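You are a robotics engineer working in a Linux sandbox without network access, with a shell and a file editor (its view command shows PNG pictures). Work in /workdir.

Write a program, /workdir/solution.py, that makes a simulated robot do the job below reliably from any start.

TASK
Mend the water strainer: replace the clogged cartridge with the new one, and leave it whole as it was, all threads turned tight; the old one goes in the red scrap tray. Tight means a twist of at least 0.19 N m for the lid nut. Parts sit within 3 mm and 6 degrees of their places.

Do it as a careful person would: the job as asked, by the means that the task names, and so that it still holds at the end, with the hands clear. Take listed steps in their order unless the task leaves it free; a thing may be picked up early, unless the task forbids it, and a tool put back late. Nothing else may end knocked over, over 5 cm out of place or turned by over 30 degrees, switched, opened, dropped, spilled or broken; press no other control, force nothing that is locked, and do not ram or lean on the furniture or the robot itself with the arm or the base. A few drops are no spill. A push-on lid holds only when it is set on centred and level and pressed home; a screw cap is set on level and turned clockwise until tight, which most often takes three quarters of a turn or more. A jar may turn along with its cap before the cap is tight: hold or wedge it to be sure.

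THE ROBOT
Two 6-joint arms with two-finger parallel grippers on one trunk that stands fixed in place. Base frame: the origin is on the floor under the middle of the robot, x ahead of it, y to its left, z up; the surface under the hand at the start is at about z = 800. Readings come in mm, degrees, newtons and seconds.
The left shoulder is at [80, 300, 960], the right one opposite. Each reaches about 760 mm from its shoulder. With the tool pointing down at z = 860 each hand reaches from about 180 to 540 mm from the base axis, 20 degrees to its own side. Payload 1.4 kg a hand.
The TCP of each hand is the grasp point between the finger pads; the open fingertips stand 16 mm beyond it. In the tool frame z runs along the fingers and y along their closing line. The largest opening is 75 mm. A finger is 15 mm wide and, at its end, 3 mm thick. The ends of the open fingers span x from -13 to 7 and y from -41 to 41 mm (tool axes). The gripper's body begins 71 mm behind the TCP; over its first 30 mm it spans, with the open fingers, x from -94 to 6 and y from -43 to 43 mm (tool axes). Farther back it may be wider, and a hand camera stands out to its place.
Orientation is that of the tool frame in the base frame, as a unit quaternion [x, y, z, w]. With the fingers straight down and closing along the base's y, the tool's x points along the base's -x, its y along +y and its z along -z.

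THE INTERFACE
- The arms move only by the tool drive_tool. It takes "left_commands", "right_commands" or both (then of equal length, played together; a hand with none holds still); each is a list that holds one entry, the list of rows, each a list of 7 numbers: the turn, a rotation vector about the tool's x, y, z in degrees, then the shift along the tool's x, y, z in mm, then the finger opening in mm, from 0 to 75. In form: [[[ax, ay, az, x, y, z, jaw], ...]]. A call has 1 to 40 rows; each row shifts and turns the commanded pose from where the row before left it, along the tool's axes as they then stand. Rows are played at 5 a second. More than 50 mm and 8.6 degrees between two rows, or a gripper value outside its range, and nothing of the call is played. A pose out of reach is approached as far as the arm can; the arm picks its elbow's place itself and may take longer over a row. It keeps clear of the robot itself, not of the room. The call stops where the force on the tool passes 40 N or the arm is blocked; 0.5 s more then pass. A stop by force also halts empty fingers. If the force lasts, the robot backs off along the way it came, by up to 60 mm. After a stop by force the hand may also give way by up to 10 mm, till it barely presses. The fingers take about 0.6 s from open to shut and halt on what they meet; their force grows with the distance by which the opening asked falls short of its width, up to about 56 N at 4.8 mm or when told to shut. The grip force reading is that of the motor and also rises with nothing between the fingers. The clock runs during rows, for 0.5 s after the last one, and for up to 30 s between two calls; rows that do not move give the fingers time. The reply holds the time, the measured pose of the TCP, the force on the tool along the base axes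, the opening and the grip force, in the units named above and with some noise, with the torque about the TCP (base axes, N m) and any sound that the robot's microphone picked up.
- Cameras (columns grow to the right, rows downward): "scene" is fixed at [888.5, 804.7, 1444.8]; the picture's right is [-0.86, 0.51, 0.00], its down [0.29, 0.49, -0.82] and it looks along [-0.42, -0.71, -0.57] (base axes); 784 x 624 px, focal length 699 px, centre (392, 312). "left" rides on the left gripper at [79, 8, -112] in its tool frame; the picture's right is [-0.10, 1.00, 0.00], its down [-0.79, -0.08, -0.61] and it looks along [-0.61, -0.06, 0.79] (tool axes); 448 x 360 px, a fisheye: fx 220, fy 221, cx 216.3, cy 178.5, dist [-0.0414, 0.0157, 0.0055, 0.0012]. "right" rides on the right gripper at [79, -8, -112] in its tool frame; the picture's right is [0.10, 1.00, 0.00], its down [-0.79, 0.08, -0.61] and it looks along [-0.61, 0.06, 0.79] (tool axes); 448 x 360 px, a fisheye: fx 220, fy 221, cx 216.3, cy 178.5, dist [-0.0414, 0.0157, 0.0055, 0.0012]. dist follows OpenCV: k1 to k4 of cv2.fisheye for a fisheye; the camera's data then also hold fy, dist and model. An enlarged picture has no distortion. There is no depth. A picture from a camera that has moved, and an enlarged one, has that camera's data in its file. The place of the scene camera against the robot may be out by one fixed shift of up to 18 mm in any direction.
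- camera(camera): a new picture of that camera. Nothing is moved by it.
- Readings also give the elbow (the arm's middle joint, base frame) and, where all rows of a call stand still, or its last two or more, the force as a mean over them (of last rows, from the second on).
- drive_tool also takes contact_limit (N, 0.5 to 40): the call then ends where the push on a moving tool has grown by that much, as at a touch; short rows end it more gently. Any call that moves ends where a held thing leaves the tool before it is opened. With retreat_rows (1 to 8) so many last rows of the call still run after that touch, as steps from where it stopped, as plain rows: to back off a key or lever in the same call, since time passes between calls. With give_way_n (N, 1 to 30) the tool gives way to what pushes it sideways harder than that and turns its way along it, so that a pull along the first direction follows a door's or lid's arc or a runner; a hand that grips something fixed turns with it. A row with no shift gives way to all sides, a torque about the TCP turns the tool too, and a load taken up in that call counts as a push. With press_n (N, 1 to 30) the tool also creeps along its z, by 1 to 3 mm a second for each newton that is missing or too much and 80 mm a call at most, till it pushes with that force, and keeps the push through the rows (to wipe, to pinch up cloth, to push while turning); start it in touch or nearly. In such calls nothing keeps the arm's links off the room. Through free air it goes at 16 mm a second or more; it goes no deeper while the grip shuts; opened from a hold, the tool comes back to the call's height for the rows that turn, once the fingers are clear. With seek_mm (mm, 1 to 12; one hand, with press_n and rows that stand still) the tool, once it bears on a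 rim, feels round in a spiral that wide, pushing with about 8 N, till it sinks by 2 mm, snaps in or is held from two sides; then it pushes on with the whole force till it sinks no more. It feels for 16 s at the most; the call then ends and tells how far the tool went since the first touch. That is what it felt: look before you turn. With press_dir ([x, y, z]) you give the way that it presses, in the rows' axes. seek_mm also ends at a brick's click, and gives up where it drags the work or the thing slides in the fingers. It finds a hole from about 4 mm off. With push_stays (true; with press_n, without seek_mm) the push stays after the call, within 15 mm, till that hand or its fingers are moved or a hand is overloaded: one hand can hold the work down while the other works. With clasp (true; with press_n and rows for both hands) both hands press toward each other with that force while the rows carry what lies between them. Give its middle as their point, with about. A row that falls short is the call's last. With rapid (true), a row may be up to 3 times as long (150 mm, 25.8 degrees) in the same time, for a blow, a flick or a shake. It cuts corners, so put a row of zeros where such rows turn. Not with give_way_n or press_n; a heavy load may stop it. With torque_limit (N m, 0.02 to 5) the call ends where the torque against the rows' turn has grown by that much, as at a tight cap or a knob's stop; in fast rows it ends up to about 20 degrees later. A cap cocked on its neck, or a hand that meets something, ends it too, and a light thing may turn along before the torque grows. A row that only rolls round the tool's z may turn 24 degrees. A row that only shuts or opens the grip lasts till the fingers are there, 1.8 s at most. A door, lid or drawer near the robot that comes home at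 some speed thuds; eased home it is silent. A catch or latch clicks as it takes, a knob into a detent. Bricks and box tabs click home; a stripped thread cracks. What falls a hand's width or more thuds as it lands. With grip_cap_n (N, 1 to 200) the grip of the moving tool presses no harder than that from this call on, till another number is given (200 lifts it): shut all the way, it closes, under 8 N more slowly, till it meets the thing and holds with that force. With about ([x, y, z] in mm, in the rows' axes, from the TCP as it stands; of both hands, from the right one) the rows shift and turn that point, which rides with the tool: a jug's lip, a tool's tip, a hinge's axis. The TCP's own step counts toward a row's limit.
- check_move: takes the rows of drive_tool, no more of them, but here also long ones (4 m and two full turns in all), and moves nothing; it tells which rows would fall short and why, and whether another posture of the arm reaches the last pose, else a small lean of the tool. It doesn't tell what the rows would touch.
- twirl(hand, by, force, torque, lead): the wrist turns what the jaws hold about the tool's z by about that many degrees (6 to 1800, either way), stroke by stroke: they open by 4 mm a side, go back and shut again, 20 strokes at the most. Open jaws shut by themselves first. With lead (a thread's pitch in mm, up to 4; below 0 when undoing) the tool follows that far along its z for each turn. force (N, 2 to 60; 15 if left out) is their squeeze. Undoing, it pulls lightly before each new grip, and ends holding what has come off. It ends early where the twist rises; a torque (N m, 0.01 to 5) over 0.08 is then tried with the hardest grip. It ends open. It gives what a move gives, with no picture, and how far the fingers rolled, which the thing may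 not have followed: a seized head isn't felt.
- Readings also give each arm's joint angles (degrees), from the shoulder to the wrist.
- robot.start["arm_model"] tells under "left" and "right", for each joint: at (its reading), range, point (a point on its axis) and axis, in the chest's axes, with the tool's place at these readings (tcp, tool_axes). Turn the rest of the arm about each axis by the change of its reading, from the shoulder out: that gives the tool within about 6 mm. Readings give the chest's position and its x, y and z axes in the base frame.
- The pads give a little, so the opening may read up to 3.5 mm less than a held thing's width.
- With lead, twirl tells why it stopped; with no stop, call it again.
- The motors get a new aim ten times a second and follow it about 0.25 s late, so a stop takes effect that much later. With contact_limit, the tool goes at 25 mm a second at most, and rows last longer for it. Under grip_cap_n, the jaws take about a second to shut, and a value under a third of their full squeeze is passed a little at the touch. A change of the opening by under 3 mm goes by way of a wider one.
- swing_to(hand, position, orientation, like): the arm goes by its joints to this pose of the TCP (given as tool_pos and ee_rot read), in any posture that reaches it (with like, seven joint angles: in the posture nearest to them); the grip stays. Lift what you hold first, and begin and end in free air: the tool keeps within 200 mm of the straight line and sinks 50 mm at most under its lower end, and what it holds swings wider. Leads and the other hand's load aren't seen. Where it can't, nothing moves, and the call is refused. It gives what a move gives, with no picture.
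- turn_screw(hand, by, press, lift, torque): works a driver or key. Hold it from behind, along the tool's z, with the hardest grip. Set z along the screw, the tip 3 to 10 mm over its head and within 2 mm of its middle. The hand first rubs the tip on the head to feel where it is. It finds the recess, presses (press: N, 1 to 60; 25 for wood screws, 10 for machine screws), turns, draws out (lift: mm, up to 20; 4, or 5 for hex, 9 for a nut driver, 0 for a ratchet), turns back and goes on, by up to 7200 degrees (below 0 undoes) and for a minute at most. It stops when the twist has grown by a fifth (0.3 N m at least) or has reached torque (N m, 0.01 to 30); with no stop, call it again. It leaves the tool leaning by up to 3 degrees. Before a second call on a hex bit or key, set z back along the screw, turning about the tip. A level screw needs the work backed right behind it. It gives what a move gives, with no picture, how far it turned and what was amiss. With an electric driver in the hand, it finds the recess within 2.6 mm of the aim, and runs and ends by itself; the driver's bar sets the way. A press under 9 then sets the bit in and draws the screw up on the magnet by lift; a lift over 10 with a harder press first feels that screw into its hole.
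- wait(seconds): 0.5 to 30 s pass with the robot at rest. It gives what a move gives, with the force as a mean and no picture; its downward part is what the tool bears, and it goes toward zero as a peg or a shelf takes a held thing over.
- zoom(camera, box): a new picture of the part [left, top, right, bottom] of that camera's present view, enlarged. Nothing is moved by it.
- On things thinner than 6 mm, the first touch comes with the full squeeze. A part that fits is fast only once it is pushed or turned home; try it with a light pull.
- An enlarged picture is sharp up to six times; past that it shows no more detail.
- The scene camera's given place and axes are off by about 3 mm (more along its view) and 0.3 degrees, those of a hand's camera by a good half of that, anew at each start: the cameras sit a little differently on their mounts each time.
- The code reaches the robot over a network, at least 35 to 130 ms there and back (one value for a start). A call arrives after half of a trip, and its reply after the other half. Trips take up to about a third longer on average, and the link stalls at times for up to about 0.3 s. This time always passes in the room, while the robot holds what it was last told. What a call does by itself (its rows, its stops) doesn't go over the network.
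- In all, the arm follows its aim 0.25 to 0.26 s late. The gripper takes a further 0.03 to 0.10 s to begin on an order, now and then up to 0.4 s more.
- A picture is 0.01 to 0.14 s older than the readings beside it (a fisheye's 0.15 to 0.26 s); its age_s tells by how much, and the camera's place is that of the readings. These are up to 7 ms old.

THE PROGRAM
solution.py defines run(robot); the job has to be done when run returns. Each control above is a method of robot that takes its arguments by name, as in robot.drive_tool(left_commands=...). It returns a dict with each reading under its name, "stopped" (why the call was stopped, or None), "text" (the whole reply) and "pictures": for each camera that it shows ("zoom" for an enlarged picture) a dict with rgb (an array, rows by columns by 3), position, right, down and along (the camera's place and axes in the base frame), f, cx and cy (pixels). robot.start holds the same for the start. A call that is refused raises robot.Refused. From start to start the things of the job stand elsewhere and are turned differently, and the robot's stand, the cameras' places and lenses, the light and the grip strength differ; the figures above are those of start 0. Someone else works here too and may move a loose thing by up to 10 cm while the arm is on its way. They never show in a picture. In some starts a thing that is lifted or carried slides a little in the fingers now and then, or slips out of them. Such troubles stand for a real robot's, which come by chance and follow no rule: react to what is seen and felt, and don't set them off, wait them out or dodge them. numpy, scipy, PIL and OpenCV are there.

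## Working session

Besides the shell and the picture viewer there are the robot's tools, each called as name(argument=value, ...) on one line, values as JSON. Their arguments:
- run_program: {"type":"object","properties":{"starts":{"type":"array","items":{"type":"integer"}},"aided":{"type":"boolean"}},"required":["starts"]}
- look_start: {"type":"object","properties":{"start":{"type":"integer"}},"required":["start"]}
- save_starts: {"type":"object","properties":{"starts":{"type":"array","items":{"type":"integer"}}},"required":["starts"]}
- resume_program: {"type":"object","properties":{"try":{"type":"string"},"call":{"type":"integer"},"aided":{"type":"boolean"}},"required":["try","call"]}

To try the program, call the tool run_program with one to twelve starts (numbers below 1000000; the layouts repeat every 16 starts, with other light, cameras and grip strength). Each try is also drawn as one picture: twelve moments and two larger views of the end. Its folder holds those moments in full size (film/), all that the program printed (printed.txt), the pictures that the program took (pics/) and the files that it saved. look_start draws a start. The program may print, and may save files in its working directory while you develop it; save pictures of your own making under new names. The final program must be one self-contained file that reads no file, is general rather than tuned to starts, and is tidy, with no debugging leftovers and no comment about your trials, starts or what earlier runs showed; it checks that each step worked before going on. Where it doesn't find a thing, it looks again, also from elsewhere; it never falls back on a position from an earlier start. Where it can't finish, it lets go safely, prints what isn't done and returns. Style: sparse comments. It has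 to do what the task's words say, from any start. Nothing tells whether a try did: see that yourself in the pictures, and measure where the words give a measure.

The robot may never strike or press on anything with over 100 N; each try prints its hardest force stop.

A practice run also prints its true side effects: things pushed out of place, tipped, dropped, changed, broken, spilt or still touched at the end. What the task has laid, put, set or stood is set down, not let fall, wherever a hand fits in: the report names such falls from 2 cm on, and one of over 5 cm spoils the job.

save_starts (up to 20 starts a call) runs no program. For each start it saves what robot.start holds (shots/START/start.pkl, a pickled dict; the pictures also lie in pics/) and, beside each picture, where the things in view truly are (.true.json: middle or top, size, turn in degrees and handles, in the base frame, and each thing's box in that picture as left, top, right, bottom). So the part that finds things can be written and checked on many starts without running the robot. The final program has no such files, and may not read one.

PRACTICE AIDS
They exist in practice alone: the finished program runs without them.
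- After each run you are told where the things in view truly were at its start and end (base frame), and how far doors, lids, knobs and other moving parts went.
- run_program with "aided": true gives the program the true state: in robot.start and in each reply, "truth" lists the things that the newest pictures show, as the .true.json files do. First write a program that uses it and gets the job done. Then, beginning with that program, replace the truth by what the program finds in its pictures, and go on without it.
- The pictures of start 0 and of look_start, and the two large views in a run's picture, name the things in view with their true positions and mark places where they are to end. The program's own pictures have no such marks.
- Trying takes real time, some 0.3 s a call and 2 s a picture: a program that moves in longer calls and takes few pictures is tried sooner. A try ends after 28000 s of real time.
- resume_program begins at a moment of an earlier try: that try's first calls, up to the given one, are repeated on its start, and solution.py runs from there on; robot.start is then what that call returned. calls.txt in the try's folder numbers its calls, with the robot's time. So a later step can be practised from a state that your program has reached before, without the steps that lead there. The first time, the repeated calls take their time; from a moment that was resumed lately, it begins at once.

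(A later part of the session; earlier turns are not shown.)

```bash
cd /workdir && cat src/d_job.py
```

```text
# ---------------------------------------------------------------- the job

LEAN = 10      # at this lean the wrist stands right over the pinch point
SWING = 100    # half a stroke on a nut, in degrees
LEVEL = 888    # fingers and loads cross the bench above this height
STRAINER = (72, 28, 66)
PARK = {'right': hand_pose([245, -330, 995], 0, LEAN), 'left': hand_pose([235, 300, 1000], 0, LEAN)}
GATE = hand_pose([235, 80, 990], -20, LEAN)    # the left hand's way round the leaflet
LOOKOUTS = {'right': [([260, -110, 985], 10), ([270, -270, 985], 0), ([280, 20, 975], 30), ([370, -150, 960], 15)],
            'left': [([235, 80, 985], -20), ([260, -10, 975], -30), ([340, 60, 960], -10)]}
RETRY_OFFSETS = [(0, 0), (0, 0), (1.3, 0), (-1.3, 0), (0, 1.3), (0, -1.3)]


class Part:
    """A loose thing: half length, half width and height, and where and how wide it is gripped."""

    def __init__(self, name, shape, size, guesses, pinch=0, width=0):
        self.name, self.shape, self.size, self.guesses = name, shape, size, guesses
        self.pinch, self.width = pinch, width
        self.T = None
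        self.round = size[0] == size[1]


def upright(point, yaw=0):
    return pose([point[0], point[1], TABLE], yawed(yaw))


class Job:
    def __init__(self, robot):
        self.right, self.left = self.arms = [Arm(robot, 'right'), Arm(robot, 'left')]
        self.arm, self.calibrated = None, set()
        self.strainer = Whereabouts(self.arms)
        self.bare = np.zeros(GRID.shape[:2], bool)
        self.nuts = {end: Part('a nut', nut_shape, (13, 13, 16), nut_guesses, 11, 23.5) for end in (1, -1)}
        self.lid = Part('the lid', lid_shape, (70, 26, 24), lid_guesses, 18, 43.8)
        self.old = Part('the old cartridge', cartridge_shape, (16, 16, 50), old_guesses, 45, 31)
        self.new = Part('the new cartridge', cartridge_shape, (16, 16, 50), new_guesses, 45, 31)
        self.tray = Part('the tray', tray_shape, (61, 60, 30), tray_guesses)
        self.lid_on, self.home, self.loose = True, {1, -1}, set()
        self.turned = {1: 0, -1: 0}
        self.held = self.grip = None

    def steps(self):
        return [('find the parts', self.survey),
                ('take off the first nut', lambda: self.take_off_nut(1)),
                ('take off the second nut', lambda: self.take_off_nut(-1)),
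                ('take off the lid', self.take_off_lid),
                ('scrap the old cartridge', self.scrap_old),
                ('fit the new cartridge', self.fit_new),
                ('put the lid back', self.fit_lid),
                ('screw on the second nut', lambda: self.screw_on(-1)),
                ('screw on the first nut', lambda: self.screw_on(1))]

    def on_strainer(self, x, z):
        return carry(self.strainer.T, [x, 0, z])

    # ------------------------------------------------------------ getting about

    def clear_start(self):
        self.right.move(raised(self.right.T, max(0, 930 - self.right.pinch[2])), PARK['right'], step=30, still=0)
        left = self.left
        if left.pinch[2] < 970:
            heading, radius = left.heading(left.pinch), np.linalg.norm((left.pinch - left.shoulder)[:2])
            low = raised(left.T, max(0, 915 - left.pinch[2]))
            last = -np.degrees(np.arcsin(min(1, (left.shoulder[1] - 100) / radius)))
            arc = [pose(left.shoulder * [1, 1, 0] + yawed(a - heading) @ (low[:3, 3] - left.shoulder * [1, 1, 0]), low[:3, :3])
                   for a in np.arange(heading, last, -4)]
            left.move(low, step=10)
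            left.move(*arc, GATE, step=30, still=0)
        left.move(PARK['left'], step=30, still=0)

    def rise(self):
        arm = self.arm
        lack = LEVEL + (max(0, self.held.pinch - 12) if self.held else 0) - arm.pinch[2]
        if lack > 6:
            arm.move(arm.within_reach(raised(arm.T, lack + 3)), step=10, still=1)

    def travel(self, T, **options):
        """Goes up, across and down to the pose."""
        self.rise()
        lack = LEVEL + (max(0, self.held.pinch - 12) if self.held else 0) - carry(T, PINCH)[2]
        above = self.arm.within_reach(raised(T, max(0, lack)))
        if lack > 6:
            self.arm.move(above, step=30, still=1, **options)
            self.arm.move(T, step=12)
        else:
            self.arm.move(above, step=30, **options)

    def stow(self):
        if self.arm:
            self.rise()
            self.arm.move(*[GATE] * (self.arm is self.left), PARK[self.arm.side], step=35, still=0)
            self.arm = None

    def use(self, arm):
        if arm is self.arm:
            return
        self.stow()
        self.arm = arm
        if arm is self.left:
            arm.move(GATE, step=35, still=0)
        if arm not in self.calibrated:
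            self.seek_strainer(here=False)
            self.calibrated.add(arm)

    def choose(self, stations, arms=None, leans=(10, 15, 20, 25, 30, 35, 40)):
        """The arm and the least lean that reach all these points, each with its hand heading or None."""
        def room(arm, lean):
            return min(arm.room(arm.joints_for(hand_pose(p, arm.heading(p) if yaw is None else yaw, lean)))
                       for p, yaw in stations)
        for enough in (10, 0):
            for lean in leans:
                rooms = {arm: room(arm, lean) for arm in arms or self.arms}
                arm = max(rooms, key=lambda a: min(rooms[a], 15) + 3 * (a is self.arm and rooms[a] > enough))
                if rooms[arm] > enough:
                    log('choose', arm.side, lean, '%.1f' % rooms[arm])  # DEV
                    return arm, lean
        raise Trouble('neither arm reaches the work')

    # ------------------------------------------------------------ looking

    def overviews(self, here=True):
        """Whole pictures: from where the hand is, then from the lookouts."""
        for lookout in [None] * here + LOOKOUTS[self.arm.side]:
            if lookout:
                self.travel(hand_pose(*lookout, 20))
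            view = self.look()
            shot('over', view)  # DEV
            yield view

    def look(self, points=None):
        view = self.arm.look(points)
        if self.held:
            view.cover(corners(self.arm.frame @ self.grip, self.held.size, 1))
        return view

    def seek_strainer(self, here=True):
        shape = strainer_shape(self.lid_on, self.home, self.loose)
        for overview in self.overviews(here):
            for point in brass_patches(overview)[:3]:
                T = upright(point, self.strainer.x[2])
                view = self.look(corners(T, (85, 85, 66)))
                fit = locate(view, shape, T, (40, 40, 25, 5, 5, 90), 44, range(-90, 90, 10), (-18, 0, 18), 4)
                fit = locate(view, shape, fit.T, (15, 15, 15, 4, 4, 5), 8, (-3, 0, 3))
                shot('seek', view, fit); log('seek %.2f' % fit.score, fit.T[:3, 3], yaw_of(fit.T), tilt_of(fit.T), tr('body'))  # DEV
                if fit.score > .62:
                    fit.spread *= 6
                    self.strainer.loosen(100)
                    self.strainer.update(self.arm, fit)
                    return
        raise Trouble('the strainer is not to be seen')

    def sight(self, reach=6):
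        """Brings the strainer's place up to date with a picture from the hand."""
        shape = strainer_shape(self.lid_on, self.home, self.loose)
        for margin in (reach, 36):
            T = self.strainer.T
            view = self.look(corners(T, STRAINER, margin))
            spread = (-1, 0, 1) if margin > 10 else (0,)
            fit = locate(view, shape, T, (15, 15, 15, 5, 5, 5), margin, 5 * np.array(spread), 10 * np.array(spread),
                         max(2.5, margin / 10))
            shot('s', view, fit); log('   sight %.2f' % fit.score, gap(T, fit.T), self.arm.mount, self.strainer.x)  # DEV
            if fit.score > .62:
                self.strainer.update(self.arm, fit)
                return view
        raise Trouble('the strainer is not where it was')

    def hover(self, target, **options):
        """Travels to a pose that is given against the strainer, and makes sure of it."""
        for _ in range(3):
            before = target()
            self.travel(before, **options)
            self.sight(20)
            if np.linalg.norm(gap(self.arm.T, self.arm.within_reach(target()))[:3]) < 12:
                return
        raise Trouble('the hand does not get over the strainer')

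    def examine(self, part, T, reach):
        """Fits the part's shape to an enlarged picture of the place T on the bench."""
        T = raised(upright(T[:3, 3], yaw_of(T)), 2 * (part is self.new))
        view = self.look(corners(T, part.size, reach))
        turns = (0,) if part.round else range(-48, 48, 6) if reach > 15 else (-5, 0, 5)
        fit = locate(view, part.shape, T, (reach, reach, 4, 1.5, 1.5, .1 if part.round else 30), reach, turns,
                     (-8, 0, 8) if part.round else (0,), min(4, part.size[1] / 8))
        shot('ex', view, fit); log('   examine', part.name, '%.2f' % fit.score, gap(T, fit.T), fit.T[:3, 3])  # DEV
        return fit

    def spot(self, part, overview):
        """Tries the likeliest places of the part in a whole picture."""
        others = [p.T for p in self.nuts.values() if p is not part and p.T is not None]
        fits = []
        for T in part.guesses(overview, part.T)[:4]:
            if all(np.linalg.norm(gap(T, S)[:2]) > 18 for S in others):
                fits.append(self.examine(part, T, 16))
                if fits[-1].score > .62:
                    break
        best = max(fits, key=lambda fit: fit.score, default=None)
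        if best and best.score > .52:
            part.T = best.T
            return True
        return False

    def find(self, part):
        """Looks where the part was, then all round; tells whether it was still there."""
        if part.T is not None:
            fit = self.examine(part, part.T, 14)
            if fit.score > .5:
                part.T = fit.T
                return True
        if not any(self.spot(part, overview) for overview in self.overviews()):
            raise Trouble(part.name + ' is not to be seen')
        return False

    def holds(self, part):
        return abs(self.arm.width - part.width) < 4

    def check_hold(self):
        """Measures how the part lies in the fingers."""
        arm, part = self.arm, self.held
        if not self.holds(part):
            raise Trouble(part.name + ' is not in the fingers')
        if part is self.old:
            return
        T = arm.frame @ self.grip
        view = arm.look(corners(T, part.size, 8))
        sigma = (3, 3, 3, 3, 3, .1 if part.round else 3)
        fit = locate(view, part.shape, T, sigma, 6, lifts=(-4, 0, 4), step=1.5)
        shot('held', view, fit); log('   held', part.name, '%.2f' % fit.score, gap(T, fit.T), 'tilt %.1f' % tilt_of(fit.T), arm.width)  # DEV
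        if fit.score > .5:
            self.grip = inv(arm.frame) @ fit.T

    # ------------------------------------------------------------ handling

    def carrying(self, point, yaw):
        """The hand pose that stands the held part upright at this point."""
        return pose(point, yawed(yaw)) @ inv(pose(self.arm.mount) @ self.grip)

    def settle_on(self, target, look, tolerance=1.0):
        """Brings the open fingers to the target, by looking and correcting."""
        arm = self.arm
        for k in range(5):
            look()
            error = carry(target(), PINCH) - arm.pinch
            log('   settle', error)  # DEV
            if np.abs(error).max() > 14:
                raise Trouble('the part is not between the fingers')
            if k == 4 or np.linalg.norm(error[:2]) < tolerance and abs(error[2]) < 2.2:
                return
            if error[2] < -2.2 or error[2] > 2.2:
                arm.dip(-error[2])
            else:
                arm.nudge(arm.pinch, error[:2])

    def grasp(self, part, T):
        self.arm.rest(0, 2, grip_cap_n=200)
        log('grasp', part.name, self.arm.width, self.arm.force)  # DEV
        if not self.holds(part):
            raise Trouble('the fingers missed ' + part.name)
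        self.held, self.grip, part.T = part, inv(self.arm.frame) @ T, None

    def release(self):
        part, self.held = self.held, None
        self.arm.rest(part.width + 18, 2)

    def fetch(self, part, stations, facing=None):
        """Picks the part off the bench with an arm that also reaches the stations."""
        def target(height):
            point = carry(part.T, [0, 0, height])
            return hand_pose(point, facing(point) if facing else self.arm.heading(point), lean)

        def look():
            fit = self.examine(part, part.T, 10)
            if fit.score < .45:
                raise Trouble(part.name + ' is not where it was')
            part.T = fit.T

        for _ in range(4):
            if part.T is None:
                self.find(part)
            arm, lean = self.choose([(carry(part.T, [0, 0, z]), None) for z in (part.pinch, part.pinch + 30)] + stations)
            self.use(arm)
            self.travel(target(LEVEL - TABLE), jaw=part.width + 26)
            if self.find(part):
                break
        arm.move(target(part.pinch + 1), step=10)
        self.settle_on(lambda: target(part.pinch), look)
        T = pose(part.T[:3, 3], yawed(yaw_of(arm.T) + 180 if part.round else yaw_of(part.T)))
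        self.grasp(part, T)
        self.rise()

    def free_spot(self, part, arm, near, yaws):
        """The pose on bare bench, within the arm's reach, that leaves most room round the part."""
        rows = self.bare.sum(1)
        bench = self.bare & np.maximum.accumulate(rows > .4 * rows.max())[:, None]
        clear = cv2.distanceTransform(bench.astype(np.uint8), cv2.DIST_L2, 5) * CELL
        clear = np.minimum(clear, distance_from(self.strainer.T, (100, 26)) - 15)
        for other in (self.lid, self.new, self.tray, *self.nuts.values()):
            if other is not part and other.T is not None:
                clear = np.minimum(clear, distance_from(other.T, other.size) - 15 * (other is self.new))
        radius = np.linalg.norm(GRID - arm.shoulder[:2], axis=-1)
        allowed = (radius > 230) & (radius < 470) & (np.abs(GRID[..., 0] - 335) < 120) & (GRID[..., 1] < self.tray.T[1, 3] - 10)
        best = []
        for yaw in yaws:
            along = (part.size[0] - part.size[1]) / CELL * yawed(yaw)[:2, 0]
            room = np.min([np.roll(clear, np.int32(along * k), (0, 1)) for k in np.linspace(-1, 1, 5)], 0)
            worth = np.where(allowed, np.minimum(room, part.size[1] + 30) - .04 * np.linalg.norm(GRID - near[:2], axis=-1), -99)
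            cell = np.unravel_index(worth.argmax(), worth.shape)
            best.append((worth[cell] - .03 * abs(yaw - yaws[0]), room[cell], upright(GRID[cell], yaw)))
        _, room, T = max(best, key=lambda b: b[0])
        log('spot', part.name, T[:2, 3], '%.0f %.0f' % (yaw_of(T), room)); barepic(self, T, part)  # DEV
        if room < part.size[1] + 6:
            raise Trouble('there is no room on the bench for ' + part.name)
        return T

    def lid_yaws(self, arm):
        base = self.strainer.x[2]
        square = wrap(self.square_to(base)(self.on_strainer(0, 0)) - base)
        return [base + d for d in (0, -20, 20, -40, 40, -60, 60, -80, 80)
                if abs(wrap(base + d + square - arm.heading(self.on_strainer(0, 0)))) < 80]

    def square_to(self, yaw, arm=None):
        """Gives for a point the hand heading that closes the fingers along a thing with this heading."""
        def facing(point):
            heading = (arm or self.arm).heading(point)
            return heading + wrap(yaw + 90 - heading, 180)
        return facing

    def park(self):
        """Sets the held part down on a bare piece of bench."""
        arm, part = self.arm, self.held
        near = arm.pinch
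        for tries in range(4):
            T = self.free_spot(part, arm, near, [0] if part.round else self.lid_yaws(arm))
            yaw = arm.heading(T[:3, 3]) if part.round else yaw_of(T)
            self.travel(self.carrying(T[:3, 3] + UP * (LEVEL - TABLE - 10), yaw))
            view = self.look()
            shot('spot', view)  # DEV
            footprint = distance_from(T, part.size) < 12
            taken = footprint & view.plan(0)[1] & ~bare_bench(view)
            if taken.sum() < .12 * footprint.sum() or tries == 3:
                break
            self.bare &= ~taken
        self.check_hold()
        arm.move(self.carrying(T[:3, 3] - UP * 2, yaw), step=9)
        log('set', (arm.frame @ self.grip)[:3, 3], arm.force)  # DEV
        self.release()
        part.T = upright((arm.frame @ self.grip)[:3, 3], yaw)
        self.rise()
        arm.rest(rows=2)
        self.find(part)

    def insert(self, x, yaw, mouth, seat):
        """Lowers the held part at x along the strainer, from the height `mouth` to the height `seat`."""
        arm, part = self.arm, self.held

        def goal(z):
            return self.carrying(self.on_strainer(x, z), yaw())

        def foot():
            return (arm.frame @ self.grip)[:3, 3]

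        def height():
            return foot()[2] - TABLE

        self.hover(lambda: goal(max(mouth + 16, 78)))
        for offset in RETRY_OFFSETS:
            self.check_hold()
            arm.move(goal(mouth + 7), step=8)
            for k in range(9):
                self.sight()
                above = height() - mouth
                arc = arm.levers(foot())[:3, 1]
                error = self.on_strainer(x, 0)[:2] + offset - foot()[:2] + arc[:2] / arc[2] * (above + 1)
                if not part.round:
                    error = np.r_[error, wrap(yaw() - yaw_of(arm.frame @ self.grip))]
                log('   servo', '%.1f' % above, error)  # DEV
                if not 1.5 < above < 12:
                    arm.dip(above - 6)
                elif np.linalg.norm(error) > .45 + .05 * k:
                    arm.nudge(foot(), error)
                else:
                    break
            arm.dip(height() - mouth + 10)
            self.sight()
            log('dipped', '%.1f' % (height() - mouth), foot() - self.on_strainer(x, 0), arm.force, tr(part.name[-3:], 'nuts'))  # DEV
            if height() > mouth - 4:
                arm.dip(4)
                self.sight()
                log('pushed', '%.1f' % (height() - mouth), foot() - self.on_strainer(x, 0), arm.force)  # DEV
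            if height() < mouth - 4:
                if height() > seat + 2:
                    arm.move(goal(seat - 3), step=5)
                    self.sight()
                log('lowered', '%.1f' % (height() - seat), foot() - self.on_strainer(x, 0), arm.force, tr(part.name[-3:], 'nuts'))  # DEV
                if height() > seat + 2:
                    arm.dip(height() - seat + 4)
                    self.sight()
                    log('pressed', '%.1f' % (height() - seat), foot() - self.on_strainer(x, 0), arm.force)  # DEV
                if height() < seat + 3:
                    return self.release()
            arm.move(goal(mouth + 16), step=6)
            self.sight()
        raise Trouble(part.name + ' does not go in')

    # ------------------------------------------------------------ the nuts

    def nut_stations(self, end):
        return [(self.on_strainer(end * STUD_X, z), None) for z in (60, 80)]

    def on_nut(self, end, z, angle):
        point = self.on_strainer(end * STUD_X, z)
        return hand_pose(point, self.arm.heading(point) + angle, LEAN)

    def hand_angle(self):
        return wrap(yaw_of(self.arm.T) + 180 - self.arm.heading(self.arm.pinch))

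    def roll(self, end, to, per=8, **options):
        """Turns the hand about the stud to this angle from the arm's heading."""
        start, z = self.hand_angle(), self.arm.pinch[2] - TABLE
        n = int(abs(to - start) / per) + 1
        self.arm.swivel([self.on_nut(end, z, start + (to - start) * k / n) for k in range(1, n + 1)], **options)

    def wind_back(self, end, to):
        self.roll(end, to, 16, rapid=True, still=4)
        self.sight()

    def straddle(self, end, start, z):
        """Puts the open fingers round a nut, after trying the stroke out above it."""
        arm = self.arm
        self.hover(lambda: self.on_nut(end, 84, 0), jaw=44)
        for angle in (-start, 0, start):
            self.wind_back(end, angle)
        arm.move(arm.within_reach(self.on_nut(end, z, start), 4), jaw=41, step=8)
        self.settle_on(lambda: self.on_nut(end, z, start), self.sight, 1.5)

    def regrip_at(self, end, start, z):
        self.arm.rest(41)
        self.strainer.loosen(.3)
        self.wind_back(end, start)
        error = self.on_strainer(end * STUD_X, z) - self.arm.pinch
        log('   back', error)  # DEV
        if np.linalg.norm(error[:2]) > 2.2 or abs(error[2]) > 3:
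            self.settle_on(lambda: self.on_nut(end, z, start), self.sight, 1.5)

    def stroke(self, end, to, squeeze=200, **options):
        """Grips the nut and turns it; gives the twist felt at the end."""
        arm, start = self.arm, self.hand_angle()
        arm.rest(0, grip_cap_n=squeeze)
        if not self.holds(self.nuts[end]):
            raise Trouble('the fingers missed a nut')
        self.roll(end, to, learn=False, still=1, **options)
        if self.holds(self.nuts[end]):
            self.turned[end] += self.hand_angle() - start
        log('stroke %.0f' % self.turned[end], arm.width, self.on_strainer(end * STUD_X, 0) - arm.pinch + UP * 0, arm.force, arm.torque * 100, nut_truth(self, end))  # DEV
        return arm.torque[2]

    def take_off_nut(self, end):
        nut = self.nuts[end]
        if end in self.home | self.loose:
            self.use(self.choose(self.nut_stations(end), leans=[LEAN])[0])
            self.unscrew(end)
        if self.held:
            self.park()

    def unscrew(self, end):
        arm, nut = self.arm, self.nuts[end]

        def grip_height():
            return LID_TOP + 12 + min(self.turned[end] / 360, 4)

        self.straddle(end, -SWING, grip_height())
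        self.home.discard(end)
        self.loose.add(end)
        for _ in range(16):
            self.stroke(end, SWING)
            if self.turned[end] > 1650 and self.holds(nut):
                before = arm.pinch[2]
                self.held = nut
                self.grip = inv(arm.frame) @ pose(self.on_strainer(end * STUD_X, 54), yawed(yaw_of(arm.T) + 180))
                arm.dip(-11)
                log('lift', arm.pinch[2] - before, arm.force)  # DEV
                if arm.pinch[2] > before + 5:
                    self.loose.discard(end)
                    return self.rise()
                self.held = None
            self.regrip_at(end, -SWING, grip_height())
        raise Trouble('a nut does not come off')

    def screw_on(self, end):
        nut = self.nuts[end]
        if end not in self.loose:
            if not self.held:
                self.fetch(nut, self.nut_stations(end))
            self.insert(end * STUD_X, lambda: self.arm.heading(self.on_strainer(end * STUD_X, 0)), STUD_TOP, 54)
            self.loose.add(end)
            self.turned[end] = 0
        self.straddle(end, SWING, 66 - min(-self.turned[end] / 360, 4))
        for _ in range(16):
            twist = self.stroke(end, -SWING, 30, press=4 * (self.turned[end] > -500))
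            if twist > .2:
                break
            self.regrip_at(end, SWING, 66 - min(-self.turned[end] / 360, 4))
        else:
            raise Trouble('a nut does not run down')
        self.tighten(end)

    def tighten(self, end):
        arm = self.arm
        self.regrip_at(end, 40, 62)
        self.roll(end, 25)
        idle = arm.torque[2]
        arm.rest(0, 2, grip_cap_n=200)
        for angle in range(22, -60, -3):
            self.roll(end, angle, learn=False)
            log('   tighten %d %.2f %.2f' % (angle, arm.torque[2], idle), arm.width, nut_truth(self, end))  # DEV
            if arm.torque[2] > .44:
                break
        else:
            raise Trouble('a nut does not come tight')
        arm.rest(44, 2)
        self.loose.discard(end)
        self.home.add(end)
        self.rise()

    # ------------------------------------------------------------ the other steps

    def survey(self):
        self.use(self.right)
        self.hover(lambda: hand_pose(self.on_strainer(0, 130), self.arm.heading(self.on_strainer(0, 0)), LEAN))
        self.bare |= bare_bench(self.look())
        for k, overview in enumerate(self.overviews(here=False)):
            self.bare |= bare_bench(overview)
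            missing = [part for part in (self.tray, self.new) if part.T is None and not self.spot(part, overview)]
            if k >= 2 and not missing:
                break
        for part in missing:
            self.use(self.left)
            self.find(part)
        log('survey', self.tray.T[:3, 3], self.new.T[:3, 3], self.strainer.x, tr('tray', 'new c', 'body'))  # DEV
        arm = self.lid_arm()[0]
        self.lid.T = self.free_spot(self.lid, arm, self.on_strainer(0, 0), self.lid_yaws(arm))

    def lid_arm(self):
        return self.choose([(self.on_strainer(0, z), None) for z in (60, 96)])

    def take_off_lid(self):
        if self.lid_on:
            arm, lean = self.lid_arm()
            self.use(arm)

            def target(z):
                point = self.on_strainer(0, z)
                return hand_pose(point, self.square_to(self.strainer.x[2])(point), lean)

            self.hover(lambda: target(88), jaw=66)
            arm.move(target(61), step=8)
            self.settle_on(lambda: target(60), self.sight)
            self.grasp(self.lid, raised(self.strainer.T, BODY_TOP))
            self.lid_on = False
            arm.move(target(98), step=6)
            self.sight()
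        if self.held:
            self.park()

    def scrap_old(self):
        middle = self.tray.T[:3, 3]
        arm, lean = self.choose([(self.on_strainer(0, z), None) for z in (52, 100)] +
                                [(middle + UP * z, None) for z in (48, 100)])
        self.use(arm)

        def target(z):
            point = self.on_strainer(0, z)
            return hand_pose(point, arm.heading(point), lean)

        self.hover(lambda: target(88), jaw=54)
        arm.move(target(54), step=8)
        self.settle_on(lambda: target(53), self.sight)
        self.grasp(self.old, pose(self.on_strainer(0, WELL_FLOOR), yawed(yaw_of(arm.T) + 180)))
        for z in (62, 78, 100):
            arm.move(target(z), step=6)
            log('pull', arm.pinch - self.on_strainer(0, 0), arm.force, tr('clog', 'body'))  # DEV
        self.sight()
        shot('old', arm.look(corners(arm.frame @ self.grip, self.old.size, 8)))  # DEV
        self.check_hold()
        for _ in range(3):
            middle = self.tray.T[:3, 3] * [1, 1, 0] + [0, -12, TABLE]
            self.travel(self.carrying(middle + UP * 76, arm.heading(middle) / 2))
            if self.find(self.tray):
                break
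        middle = self.tray.T[:3, 3] + [0, -12, 0]
        self.check_hold()
        arm.move(self.carrying(middle + UP * 2, arm.heading(middle) / 2), step=9)
        log('set', (arm.frame @ self.grip)[:3, 3], arm.force, tr('clog', 'tray'))  # DEV
        self.release()
        self.rise()
        shot('tray', self.look(corners(self.tray.T, self.tray.size))); log(tr('clog', 'tray'))  # DEV

    def fit_new(self):
        if not self.held:
            self.fetch(self.new, [(self.on_strainer(0, z), None) for z in (52, 100)])
        self.insert(0, lambda: self.arm.heading(self.on_strainer(0, 0)), BODY_TOP, WELL_FLOOR)
        self.rise()
        self.sight(); log(tr('new c', 'body'))  # DEV

    def fit_lid(self):
        if not self.held:
            self.fetch(self.lid, [(self.on_strainer(0, z), None) for z in (60, 96)],
                       lambda point: self.square_to(yaw_of(self.lid.T))(point))
        self.insert(0, lambda: self.strainer.x[2], STUD_TOP, BODY_TOP)
        self.lid_on = True
        self.rise()
        self.sight(); log(tr('r lid', 'body'))  # DEV

    # ------------------------------------------------------------ trouble

    def recover(self):
        arm = self.arm
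        if self.held and not self.holds(self.held):
            self.held = None
        if not self.held:
            arm.rest(max(arm.width, 44), 2)
        self.rise()
        if not arm.in_step:
            arm.resync()
        self.seek_strainer()


def run(robot):
    robot = Spy(robot)  # DEV
    job = Job(robot)
    job.clear_start()
    steps = job.steps()
    steps = dev_steps(job, steps)  # DEV
    for k, (name, step) in enumerate(steps):
        log('=====', name)  # DEV
        for tries in range(3):
            try:
                if tries:
                    job.recover()
                step()
                break
            except (Trouble, robot.Refused) as trouble:
                log('TROUBLE', trouble, tb())  # DEV
                reason = trouble
        else:
            print('Stopped: %s. Not done: %s.' % (reason, ', '.join(name for name, _ in steps[k:])))
            break
    job.stow()
    log('end', tr('nuts', 'r lid', 'body', 'cartridge'))  # DEV
```

```bash
cd /workdir && cat src/a_geom.py src/b_vision.py src/dev.py; cat ed.py
```

```text
import cv2
import numpy as np
from scipy.ndimage import map_coordinates
from scipy.spatial.transform import Rotation

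TABLE = 800.0
UP = np.array([0, 0, 1.0])


class Trouble(Exception):
    """A step that could not be done."""


# ---------------------------------------------------------------- geometry

def rot(v):
    return cv2.Rodrigues(np.radians(np.asarray(v, float)))[0]


def rotvec(R):
    return Rotation.from_matrix(R).as_rotvec(degrees=True)


def yawed(angle):
    return rot([0, 0, angle])


def yaw_of(R):
    return np.degrees(np.arctan2(R[1, 0], R[0, 0]))


def tilt_of(R):
    return np.degrees(np.arccos(np.clip(R[2, 2], -1, 1)))


def wrap(angle, period=360):
    return (angle + period / 2) % period - period / 2


def pose(p=(0, 0, 0), R=np.eye(3)):
    T = np.eye(4)
    T[:3, :3], T[:3, 3] = R, p
    return T


def carry(T, points):
    return np.asarray(points, float) @ T[:3, :3].T + T[:3, 3]


def shifted(T, d):
    return pose(T[:3, 3] + d, T[:3, :3])


def raised(T, dz):
    return shifted(T, UP * dz)


def gap(A, B):
    """The shift and turn, in base axes, that take pose A to pose B."""
    return np.r_[B[:3, 3] - A[:3, 3], rotvec(B[:3, :3] @ A[:3, :3].T)]


def line(A, B, step=20.0, turn=6.0):
    d = gap(A, B)
    n = int(max(1, np.ceil(np.linalg.norm(d[:3]) / step), np.ceil(np.linalg.norm(d[3:]) / turn)))
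    return [pose(A[:3, 3] + d[:3] * k / n, rot(d[3:] * k / n) @ A[:3, :3]) for k in range(1, n + 1)]


PINCH = np.array([0, 0, 10.0])


def hand_pose(point, yaw, lean):
    """Fingers down at `point`, their tips leaning toward the heading `yaw`."""
    R = yawed(yaw) @ rot([0, -lean, 0]) @ np.diag([-1.0, 1, -1])
    return pose(np.asarray(point, float) - R @ PINCH, R)


inv = np.linalg.inv


class Chain:
    """The six moving joints of one arm."""
    MOVING = [0, 1, 3, 4, 5, 6]

    def __init__(self, start, side):
        model = start['arm_model'][side]
        chest = pose(start['chest position'], np.array(start['chest axes']).T)
        self.q0 = np.array(model['at'])[self.MOVING]
        self.low, self.high = np.array(model['range'])[self.MOVING].T
        self.points = carry(chest, np.array(model['point'])[self.MOVING])
        axes = np.array(model['axis'])[self.MOVING] @ chest[:3, :3].T
        self.axes = axes / np.linalg.norm(axes, axis=1)[:, None]
        tool = Rotation.from_matrix(chest[:3, :3] @ np.array(model['tool_axes']).T).as_matrix()
        self.tool = pose(carry(chest, model['tcp']), tool)

    def forward(self, q, jacobian=False):
        R, t, axes, points = np.eye(3), np.zeros(3), [], []
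        for axis, point, angle in zip(self.axes, self.points, q - self.q0):
            axes.append(R @ axis)
            points.append(R @ point + t)
            R = R @ rot(axis * angle)
            t = points[-1] - R @ point
        T = pose(t, R) @ self.tool
        if not jacobian:
            return T
        return T, np.vstack([np.radians(np.cross(axes, T[:3, 3] - points)).T, np.transpose(axes)])

    def inverse(self, T, q):
        for _ in range(30):
            now, J = self.forward(q, True)
            e = gap(now, T)
            if np.abs(e).max() < .01:
                return q
            d = np.linalg.solve(J.T @ J + 1e-3 * np.eye(6), J.T @ e)
            q = q + d * min(1, 25 / np.abs(d).max())
            q[2] = max(q[2], 13.0)
        return None


# ---------------------------------------------------------------- pictures

LIGHT, BRASS, RED, BLUE = range(4)
CELL = 2.5
GRID = np.dstack(np.meshgrid(np.arange(150, 660, CELL), np.arange(-640, 520, CELL), indexing='ij'))


class View:
    """One picture with its camera; `fix` takes the read frame to the estimated true one."""

    def __init__(self, data, fix=np.eye(4)):
        self.rgb = data['rgb']
        self.eye = carry(fix, data['position'])
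        self.axes = np.array([data['right'], data['down'], data['along']]) @ fix[:3, :3].T
        self.f = np.array([data['f'], data.get('fy', data['f'])])
        self.centre = np.array([data['cx'], data['cy']])
        self.dist = data.get('dist')
        self.mask = np.zeros(self.rgb.shape[:2], np.uint8)
        r, g, b = np.moveaxis(cv2.GaussianBlur(self.rgb.astype(np.float32), (0, 0), .7), -1, 0)
        total = r + g + b + 45
        self.layers = [np.log(total), 3 * (r + .5 * g - 1.5 * b) / total,
                       1.5 * (2 * r - g - b) / total, 3 * (b - r) / total]

    def project(self, points):
        c = (np.asarray(points, float) - self.eye) @ self.axes.T
        if self.dist is None:
            return self.centre + self.f * c[..., :2] / np.maximum(c[..., 2:], 1)
        r = np.linalg.norm(c[..., :2], axis=-1, keepdims=True) + 1e-9
        t = np.arctan2(r, c[..., 2:])
        t = t * (1 + sum(k * t ** (2 * i + 2) for i, k in enumerate(self.dist)))
        return self.centre + self.f * c[..., :2] * t / r

    def scale(self, points):
        """Pixels to a millimetre at these points."""
        d = np.asarray(points) - self.eye
        return self.f[0] / np.maximum(d @ self.axes[2] if self.dist is None else np.linalg.norm(d, axis=-1), 30)

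    def shows(self, u):
        h, w = self.mask.shape
        x, y = np.clip(u[..., 0], 0, w - 1).astype(int), np.clip(u[..., 1], 0, h - 1).astype(int)
        inside = self.dist is None or np.linalg.norm(u - self.centre, axis=-1) < .93 * self.f[0]
        return (x > 2) & (y > 2) & (x < w - 3) & (y < h - 3) & inside & (self.mask[y, x] == 0)

    def cover(self, points):
        u = np.clip(self.project(points), -5e3, 5e3)
        cv2.fillConvexPoly(self.mask, cv2.convexHull(np.int32(u)), 1)

    def cover_fingers(self, T, jaw):
        sections = [(17, (-7, 5), (-1.5, 4)), (-20, (-25, 8), (-1.5, 14)), (-60, (-70, 9), (-1.5, 34))]
        for s in (-1, 1):
            self.cover(carry(T, [[x, s * (jaw / 2 + y), z] for z, xs, ys in sections for x in xs for y in ys]))
        self.cover(carry(T, [[x, y, z] for x in (-90, -40, 8) for y in (-72, -36, 0, 36, 72) for z in (-62, -150)]))

    def plan(self, height):
        """The colour layers laid out over the bench at this height, and which cells are in sight."""
        u = self.project(np.dstack([GRID, np.full(GRID.shape[:2], TABLE + height)]))
        return [sample(layer, u) for layer in self.layers], self.shows(u)

    def colour(self, points):
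        u = self.project(points)
        u = u[self.shows(u)]
        return np.array([np.median(sample(layer, u)) if len(u) else np.nan for layer in self.layers])


def sample(layer, u):
    return map_coordinates(layer, [u[..., 1] - .5, u[..., 0] - .5], order=1, mode='nearest')


# ---------------------------------------------------------------- shapes and their edges
# A solid is an upright prism: middle x, y, half sizes, corner radius, foot and top.

def disc(x, r, z0, z1):
    return (x, 0, r, r, r, z0, z1)


def outline(solid, z, step):
    x, y, hx, hy, r = solid[:5]
    points, normals = [], []
    for k, (sx, sy) in enumerate([(1, 1), (-1, 1), (-1, -1), (1, -1)]):
        corner = np.array([x + sx * (hx - r), y + sy * (hy - r)])
        n = max(2, int(r * np.pi / 2 / step))
        a = (k + (np.arange(n) + .5) / n) * np.pi / 2
        normals.append(np.c_[np.cos(a), np.sin(a)])
        points.append(corner + r * normals[-1])
        out = np.array([np.cos((k + 1) * np.pi / 2), np.sin((k + 1) * np.pi / 2)])
        length = 2 * ((hy if k % 2 else hx) - r)
        n = int(length / step)
        normals.append(np.tile(out, (n, 1)))
        points.append(corner + r * out + np.outer((np.arange(n) + .5) / max(n, 1) * length, [-out[1], out[0]]))
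    points, normals = np.vstack(points), np.vstack(normals)
    return np.c_[points, np.full(len(points), z)], np.c_[normals, np.zeros(len(points))]


def hidden(points, eye, solids):
    d = eye - points
    d /= np.linalg.norm(d, axis=1)[:, None]
    Q = points[:, None] + d[:, None] * np.r_[1:12:1.0, 12:110:2.5][None, :, None]
    out = np.zeros(len(points), bool)
    for x, y, hx, hy, r, z0, z1 in solids:
        ax = np.maximum(np.abs(Q[..., 0] - x) - hx + r, 0)
        ay = np.maximum(np.abs(Q[..., 1] - y) - hy + r, 0)
        out |= ((np.hypot(ax, ay) < r - .05) & (Q[..., 2] > z0 + .05) & (Q[..., 2] < z1 - .05)).any(1)
    return out


class Edges:
    """Edge samples seen from `eye`: place, way out, way along, colour layer, and whether the inside is higher."""

    def __init__(self, eye, solids):
        self.eye, self.solids, self.rows = eye, list(solids), []

    def add(self, points, out, along, layer, sign):
        n = len(points)
        self.rows.append(np.c_[points, np.broadcast_to(out, (n, 3)), np.broadcast_to(along, (n, 3)),
                               np.full(n, layer), np.full(n, sign)])

    def rim(self, solid, z, layer, sign, side='all', out=None, step=2.0):
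        P, N = outline(solid, z, step)
        facing = ((self.eye - P) * N).sum(1) / np.linalg.norm(self.eye - P, axis=1)
        k = {'all': facing > -2, 'near': facing > .06, 'far': facing < -.02}[side]
        self.add(P[k], N[k] if out is None else out, np.cross(UP, N[k]), layer, sign)

    def flanks(self, solid, layer, sign, step=2.0):
        P, N = outline(solid, solid[5], .3 if solid[2] < 30 else 1)
        facing = ((self.eye - P) * N).sum(1)
        z = np.arange(solid[5] + step / 2, solid[6], step)
        for i in np.nonzero(facing * np.roll(facing, -1) < 0)[0]:
            self.add(np.c_[np.tile(P[i, :2], (len(z), 1)), z], N[i], UP, layer, sign)

    def silhouette(self, solid, layer, sign, step=2.0):
        self.rim(solid, solid[6], layer, sign, 'far', step=step)
        self.rim(solid, solid[5], layer, sign, 'near', -UP, step)
        self.flanks(solid, layer, sign, step)

    def visible(self):
        E = np.vstack(self.rows)
        return E[~hidden(E[:, :3] + .15 * E[:, 3:6], self.eye, self.solids)]


STUD_X, STUD_TOP, WELL_FLOOR, BODY_TOP, LID_TOP = 56.0, 61.0, 8.0, 42.0, 50.0
BODY = (0, 0, 70, 25.9, 6, .6, BODY_TOP)
BARBS = [(s * 85, 0, 16, 10, 1, 11, 31) for s in (-1, 1)]


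def lid_solids(z):
    return [(0, 0, 70, 26.1, 6, z, z + 7.8), disc(0, 22, z + 7.8, z + 24)]


def knurl(x, z):
    return disc(x, 12.2, z + 5.1, z + 15.05)


def strainer_shape(lid=True, nuts=(-1, 1), turning=()):
    """The body, with the lid if it is on; `nuts` sit home, those in `turning` only hide what is behind them."""
    def edges(eye):
        e = Edges(eye, [BODY] + BARBS + [disc(s * STUD_X, 13.5, 54, 72) for s in turning])
        e.rim(BODY, BODY[5], BRASS, 1, 'near', -UP)
        e.flanks(BODY, BRASS, 1)
        if lid:
            e.solids += lid_solids(BODY_TOP)
            e.rim(BODY, BODY_TOP - .1, BRASS, 1, 'near', UP)
            e.rim(e.solids[-2], e.solids[-2][6], LIGHT, 1)
        else:
            e.solids += [disc(0, 16.5, BODY_TOP, 59)]
            e.rim(BODY, BODY_TOP - .2, BRASS, 1, 'far')
            e.rim(BODY, BODY_TOP - .3, LIGHT, 1, 'near')
            for s in (-1, 1):
                e.flanks(disc(s * STUD_X, 2.95, 50, 59), BRASS, -1, 1)
        for s in nuts:
            e.solids.append(knurl(s * STUD_X, LID_TOP))
            e.silhouette(e.solids[-1], LIGHT, -1, 1.5)
        return e.visible()
    return edges


def lid_shape(eye):
    e = Edges(eye, lid_solids(0))
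    e.rim(e.solids[0], 7.8, LIGHT, 1)
    for s in (-1, 1):
        e.rim(disc(s * STUD_X, 3.7, 0, 8), 7.9, LIGHT, -1, step=.7)
    e.flanks(e.solids[1], LIGHT, 0)
    return e.visible()


def nut_shape(eye):
    e = Edges(eye, [knurl(0, 0)])
    e.silhouette(e.solids[0], LIGHT, -1, 1)
    e.rim(e.solids[0], 15.05, LIGHT, 1, 'near', step=1)
    e.rim(disc(0, 11.2, 0, 16), 16, LIGHT, -1, 'near', step=1)
    e.rim(disc(0, 3.2, 0, 16), 15.06, LIGHT, -1, step=.6)
    return e.visible()


def cartridge_shape(eye):
    ring, pleats, cap = disc(0, 15.9, .6, 3), disc(0, 15.45, 3, 47), disc(0, 15.9, 47, 49.7)
    e = Edges(eye, [pleats, cap])
    e.rim(cap, cap[6], LIGHT, 1, 'far', step=.8)
    e.flanks(pleats, LIGHT, 0, 1.5)
    e.rim(disc(0, 15.3, 3, 47), 3.7, BLUE, -1, 'near', -UP, 1.5)
    e.rim(ring, ring[5], BLUE, 1, 'near', -UP, 1.5)
    return e.visible()


def tray_shape(eye):
    e = Edges(eye, [(0, 0, 60, 60, 9, .5, 29.5)])
    e.silhouette(e.solids[0], RED, 1)
    return e.visible()


def corners(T, size, margin=0):
    hx, hy = size[0] + margin, size[1] + margin
    return carry(T, [[x, y, z] for x in (-hx, hx) for y in (-hy, hy) for z in (0, size[2])])


# ---------------------------------------------------------------- fitting a shape to a picture

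def in_picture(view, E, T):
    P = carry(T, E[:, :3])
    u = view.project(P)
    along = view.project(P + .1 * E[:, 6:9] @ T[:3, :3].T) - u
    n = np.c_[along[:, 1], -along[:, 0]] / (np.linalg.norm(along, axis=1)[:, None] + 1e-9)
    out = view.project(P + .1 * E[:, 3:6] @ T[:3, :3].T) - u
    return P, u, n * np.sign((out * n).sum(1))[:, None]


def signed(values, sign):
    """Edge response with the expected polarity; sign 0 takes either."""
    return np.where(sign == 0, np.abs(values), values * sign)


def candidates(view, shape, T, reach, turns=(0,), lifts=(0,), step=2.5, keep=3):
    """The best poses on a grid round T, by the agreement of edge directions."""
    blur = max(1.0, .6 * step * view.scale(T[:3, 3]))
    fields = []
    for layer in view.layers:
        gy, gx = np.gradient(layer)
        fields.append(cv2.GaussianBlur(np.dstack([gx, gy]) / (np.hypot(gx, gy) + .05)[..., None], (0, 0), blur) * blur)
    fields = np.array(fields)
    h, w = view.mask.shape
    g = step * np.arange(-int(reach / step), int(reach / step) + 1)
    shifts = np.array([[x, y, 0] for x in g for y in g])
    found = []
    for turn in turns:
        turned = pose(T[:3, 3], yawed(turn) @ T[:3, :3])
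        E = shape(carry(inv(turned), view.eye))
        E = E[::1 + len(E) // 200]
        for dz in lifts:
            P, _, n = in_picture(view, E, raised(turned, dz))
            U = view.project(P[None] + shifts[:, None])
            G = fields[E[:, 9].astype(int), np.clip(U[..., 1], 0, h - 1).astype(int), np.clip(U[..., 0], 0, w - 1).astype(int)]
            score = (np.clip(signed(-(G * n).sum(-1), E[:, 10]), -.3, .8) * view.shows(U)).mean(1)
            found += [(score[i], shifted(turned, shifts[i] + UP * dz)) for i in np.argsort(-score)[:keep]]
    return [T for _, T in sorted(found, key=lambda f: -f[0])[:keep]]


class Fit:
    def __init__(self, T, score, spread):
        self.T, self.score, self.spread = T, score, spread


def refine(view, shape, T, prior, sigma, widths=(3, 2, 1.5, 1, .7, .5, .4, .4)):
    """Pulls the shape's edges onto the picture's; sigma says how far it may stray from the prior."""
    stiffness = 1 / np.array(sigma, float) ** 2
    for k, width in enumerate(widths):
        if k % 3 == 0:
            E = shape(carry(inv(T), view.eye))
        P, u, n = in_picture(view, E, T)
        px = view.scale(P)
        w = np.maximum(width * px, 1.2)
        offsets = np.linspace(-2, 2, 33) * w[:, None]
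        U = u[:, None] + offsets[..., None] * n[:, None]
        g = np.zeros(offsets.shape)
        for layer in set(E[:, 9].astype(int)):
            m = E[:, 9] == layer
            half = .75 * n[m, None]
            g[m] = sample(view.layers[layer], U[m] - half) - sample(view.layers[layer], U[m] + half)
        g = np.maximum(signed(g, E[:, 10:11]), 0)
        best = np.arange(len(g)), (g ** 2 * np.exp(-.5 * (offsets / w[:, None]) ** 2)).argmax(1)
        peak = g ** 3 * (np.abs(offsets - offsets[best][:, None]) <= np.maximum(1.5, w / 4)[:, None]) + 1e-12
        d = (peak * offsets).sum(1) / peak.sum(1)
        shown = view.shows(u)
        trust = shown * g[best] ** 2 / (g[best] ** 2 + .06 ** 2)
        moves = [np.broadcast_to(a, P.shape) for a in np.eye(3)] + [np.radians(np.cross(a, P - T[:3, 3])) for a in np.eye(3)]
        J = np.array([((view.project(P + .1 * m) - u) * n).sum(1) * 10 for m in moves]).T
        pull, x = gap(T, prior), np.zeros(6)
        for _ in range(4):
            weight = trust / (1 + ((d - J @ x) / (.6 * w)) ** 2) / (3 * w) ** 2
            spread = inv(J.T @ (J * weight[:, None]) + np.diag(stiffness))
            x = spread @ (J.T @ (weight * d) + stiffness * pull)
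        T = pose(T[:3, 3] + x[:3], rot(x[3:]) @ T[:3, :3])
    hits = trust * np.exp(-.5 * ((d - J @ x) / np.maximum(.5 * px, 1)) ** 2)
    fit = Fit(T, hits.sum() / max(shown.sum(), .4 * len(shown), 1), spread)
    fit.__dict__.update(u=u, hits=hits, res=(d - J @ x) / px, E=E, J=J, px=px, n=n, P=P, weight=weight)  # DEV
    return fit


def locate(view, shape, T, sigma, reach, turns=(0,), lifts=(0,), step=2.5):
    starts = candidates(view, shape, T, reach, turns, lifts, step) + [T]
    return max((refine(view, shape, S, T, sigma) for S in starts), key=lambda fit: fit.score)


# ---------------------------------------------------------------- searching the bench

def patches(mask, least):
    """Middles of the mask's connected patches of at least so many square millimetres, largest first."""
    mask = cv2.morphologyEx(mask.astype(np.uint8), cv2.MORPH_CLOSE, np.ones((5, 5)))
    n, labels = cv2.connectedComponents(mask)
    cells = sorted((GRID[labels == k] for k in range(1, n)), key=len, reverse=True)
    return [c.mean(0) for c in cells if len(c) * CELL ** 2 >= least]


def brass_patches(view):
    layers, shown = view.plan(22)
    return patches(shown & (layers[BRASS] > .45) & (layers[RED] < .75 * layers[BRASS]), 500)


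def red_patches(view):
    layers, shown = view.plan(20)
    return patches(shown & (layers[RED] > .75) & (layers[RED] > .8 * layers[BRASS]), 3000)


def round_tops(view, height, radius, layer, sign, keep=6):
    """Places where a level disc of this radius stands out at this height, best first."""
    layers, shown = view.plan(height)
    slopes = np.gradient(cv2.GaussianBlur(layers[layer], (0, 0), .7))
    n = int(radius / CELL) + 3
    d = np.mgrid[-n:n + 1, -n:n + 1] * CELL
    r = np.hypot(*d) + 1e-6
    ring = np.exp(-.5 * ((r - radius) / 2.0) ** 2)
    score = sum(cv2.filter2D(g * shown / (np.hypot(*slopes) + .06), -1, -sign * ring * way / r / ring.sum())
                for g, way in zip(slopes, d))
    peaks = (score == cv2.dilate(score, np.ones((11, 11)))) & (score > .15)
    return list(GRID[peaks][np.argsort(-score[peaks])][:keep])


def bare_bench(view):
    """Cells that show the bench's own dark blue."""
    layers, shown = view.plan(0)
    light, blue = (cv2.medianBlur(layers[k], 5) for k in (LIGHT, BLUE))
    bench = shown & (blue > .15) & (np.abs(GRID[..., 0] - 400) < 150)
    if bench.sum() < 500:
        return np.zeros_like(shown)
    return shown & (blue > .5 * np.median(blue[bench])) & (light < np.median(light[bench]) + .6)


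def distance_from(T, size):
    """How far each cell lies from a thing's footprint."""
    x, y, _ = np.moveaxis(np.abs(carry(inv(T), np.dstack([GRID, np.full(GRID.shape[:2], T[2, 3])]))), -1, 0)
    return np.hypot(np.maximum(x - size[0] + size[1], 0), y) - size[1]


def nut_guesses(view, last):
    return [pose([*p, TABLE]) for p in round_tops(view, 15, 12, LIGHT, -1)]


def new_guesses(view, last):
    return [pose([*p, TABLE + 2]) for p in round_tops(view, 51, 16, LIGHT, 1)]


def old_guesses(view, last):
    return [pose([*p, TABLE]) for p in round_tops(view, 50, 16, RED, 1)]


def tray_guesses(view, last):
    return [pose([*p, TABLE]) for p in red_patches(view)]


def lid_guesses(view, last):
    return candidates(view, lid_shape, pose([*last[:2, 3], TABLE], yawed(yaw_of(last))), 125, range(-90, 90, 12), step=5)

# ---- development hooks
import pickle, os, time
np.set_printoptions(linewidth=200, suppress=True, precision=1)
_out = open('out.txt', 'w', buffering=1); _n = [0]; CALLS = [0]; TRUTH = {}; NOW = [0]
def log(*a): print('[%d|%.0f]' % (CALLS[0], NOW[0]), *a, file=_out)
def shot(tag, view, *fits):
    im = view.rgb.copy()
    cs, _ = cv2.findContours(view.mask, cv2.RETR_LIST, cv2.CHAIN_APPROX_SIMPLE); cv2.drawContours(im, cs, -1, (0, 255, 255), 1)
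    for f in fits:
        for u, h in zip(f.u, f.hits):
            if np.abs(u).max() < 3000: cv2.circle(im, (int(u[0] * 16 - 8), int(u[1] * 16 - 8)), 9, (0, 255, 0) if h > .4 else (255, 0, 0), -1, cv2.LINE_AA, 4)
    cv2.putText(im, '%d %s ' % (CALLS[0], tag) + ' '.join('%.2f' % f.score for f in fits), (5, 18), 0, .6, (255, 255, 0), 2)
    os.makedirs('dbg', exist_ok=True); _n[0] += 1
    cv2.imwrite('dbg/%03d_%d_%s.jpg' % (_n[0], CALLS[0], tag), im[..., ::-1], [cv2.IMWRITE_JPEG_QUALITY, 92])
    d = {k: v for k, v in view.__dict__.items() if k != 'layers'}
    pickle.dump((d, [f.T for f in fits], dict(TRUTH)), open('dbg/%03d_%d_%s.pkl' % (_n[0], CALLS[0], tag), 'wb'))
class Spy:
    def __init__(s, robot): s._r = robot; s.start = robot.start; s.Refused = robot.Refused; s.note(robot.start)
    def note(s, r):
        NOW[0] = r.get('t', NOW[0])
        if 'truth' in r:
            nuts = [o for o in r['truth'] if o['name'] == 'lid nut']
            TRUTH.update({o['name']: o for o in r['truth']}); TRUTH['nuts'] = nuts
    def __getattr__(s, name):
        def call(**k):
            r = getattr(s._r, name)(**k); CALLS[0] += 1; s.note(r); return r
        return call
def tr(*names):
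    out = []
    for n in names:
        for o in (TRUTH.get('nuts', []) if n == 'nuts' else [TRUTH[k] for k in TRUTH if n in k and k != 'nuts' and 'centre' in TRUTH[k]]):
            out.append('%s %s y%d t%d' % (o['name'][-8:], [int(v) for v in o['centre']], o['yaw'], o['tilt']))
    return ' | '.join(out)
import traceback
def tb(): return ' < '.join('%s:%d' % (f.name, f.lineno) for f in traceback.extract_tb(__import__('sys').exc_info()[2])[:0:-1])
def nut_truth(job, end):
    c = job.on_strainer(end * 56, 0); n = TRUTH.get('nuts')
    if not n: return ''
    o = min(n, key=lambda o: np.hypot(*(o['centre'][:2] - c[:2]))); return '%s y%d t%d' % ([int(v) for v in o['centre']], o['yaw'], o['tilt'])
def barepic(job, T, part):
    im = np.dstack([job.bare * 120] * 3).astype(np.uint8)
    im[distance_from(job.strainer.T, (100, 26)) < 0] = (0, 200, 255)
    for o in (job.lid, job.new, job.tray, *job.nuts.values()):
        if o.T is not None: im[distance_from(o.T, o.size) < 0] = (255, 255, 255)
    im[distance_from(T, part.size) < 0] = (0, 255, 0)
    os.makedirs('dbg', exist_ok=True); _n[0] += 1; cv2.imwrite('dbg/%03d_%d_map.jpg' % (_n[0], CALLS[0]), im[::-1, ::-1])
def edit(path, *pairs):
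    s = open('/workdir/src/' + path).read()
    for old, new in zip(pairs[::2], pairs[1::2]):
        if isinstance(old, tuple):
            a = s.index(old[0]); old = s[a:s.index(old[1], a + 1)] if old[1] else s[a:]
        assert s.count(old) == 1, (s.count(old), old)
        s = s.replace(old, new)
    open('/workdir/src/' + path, 'w').write(s)
```

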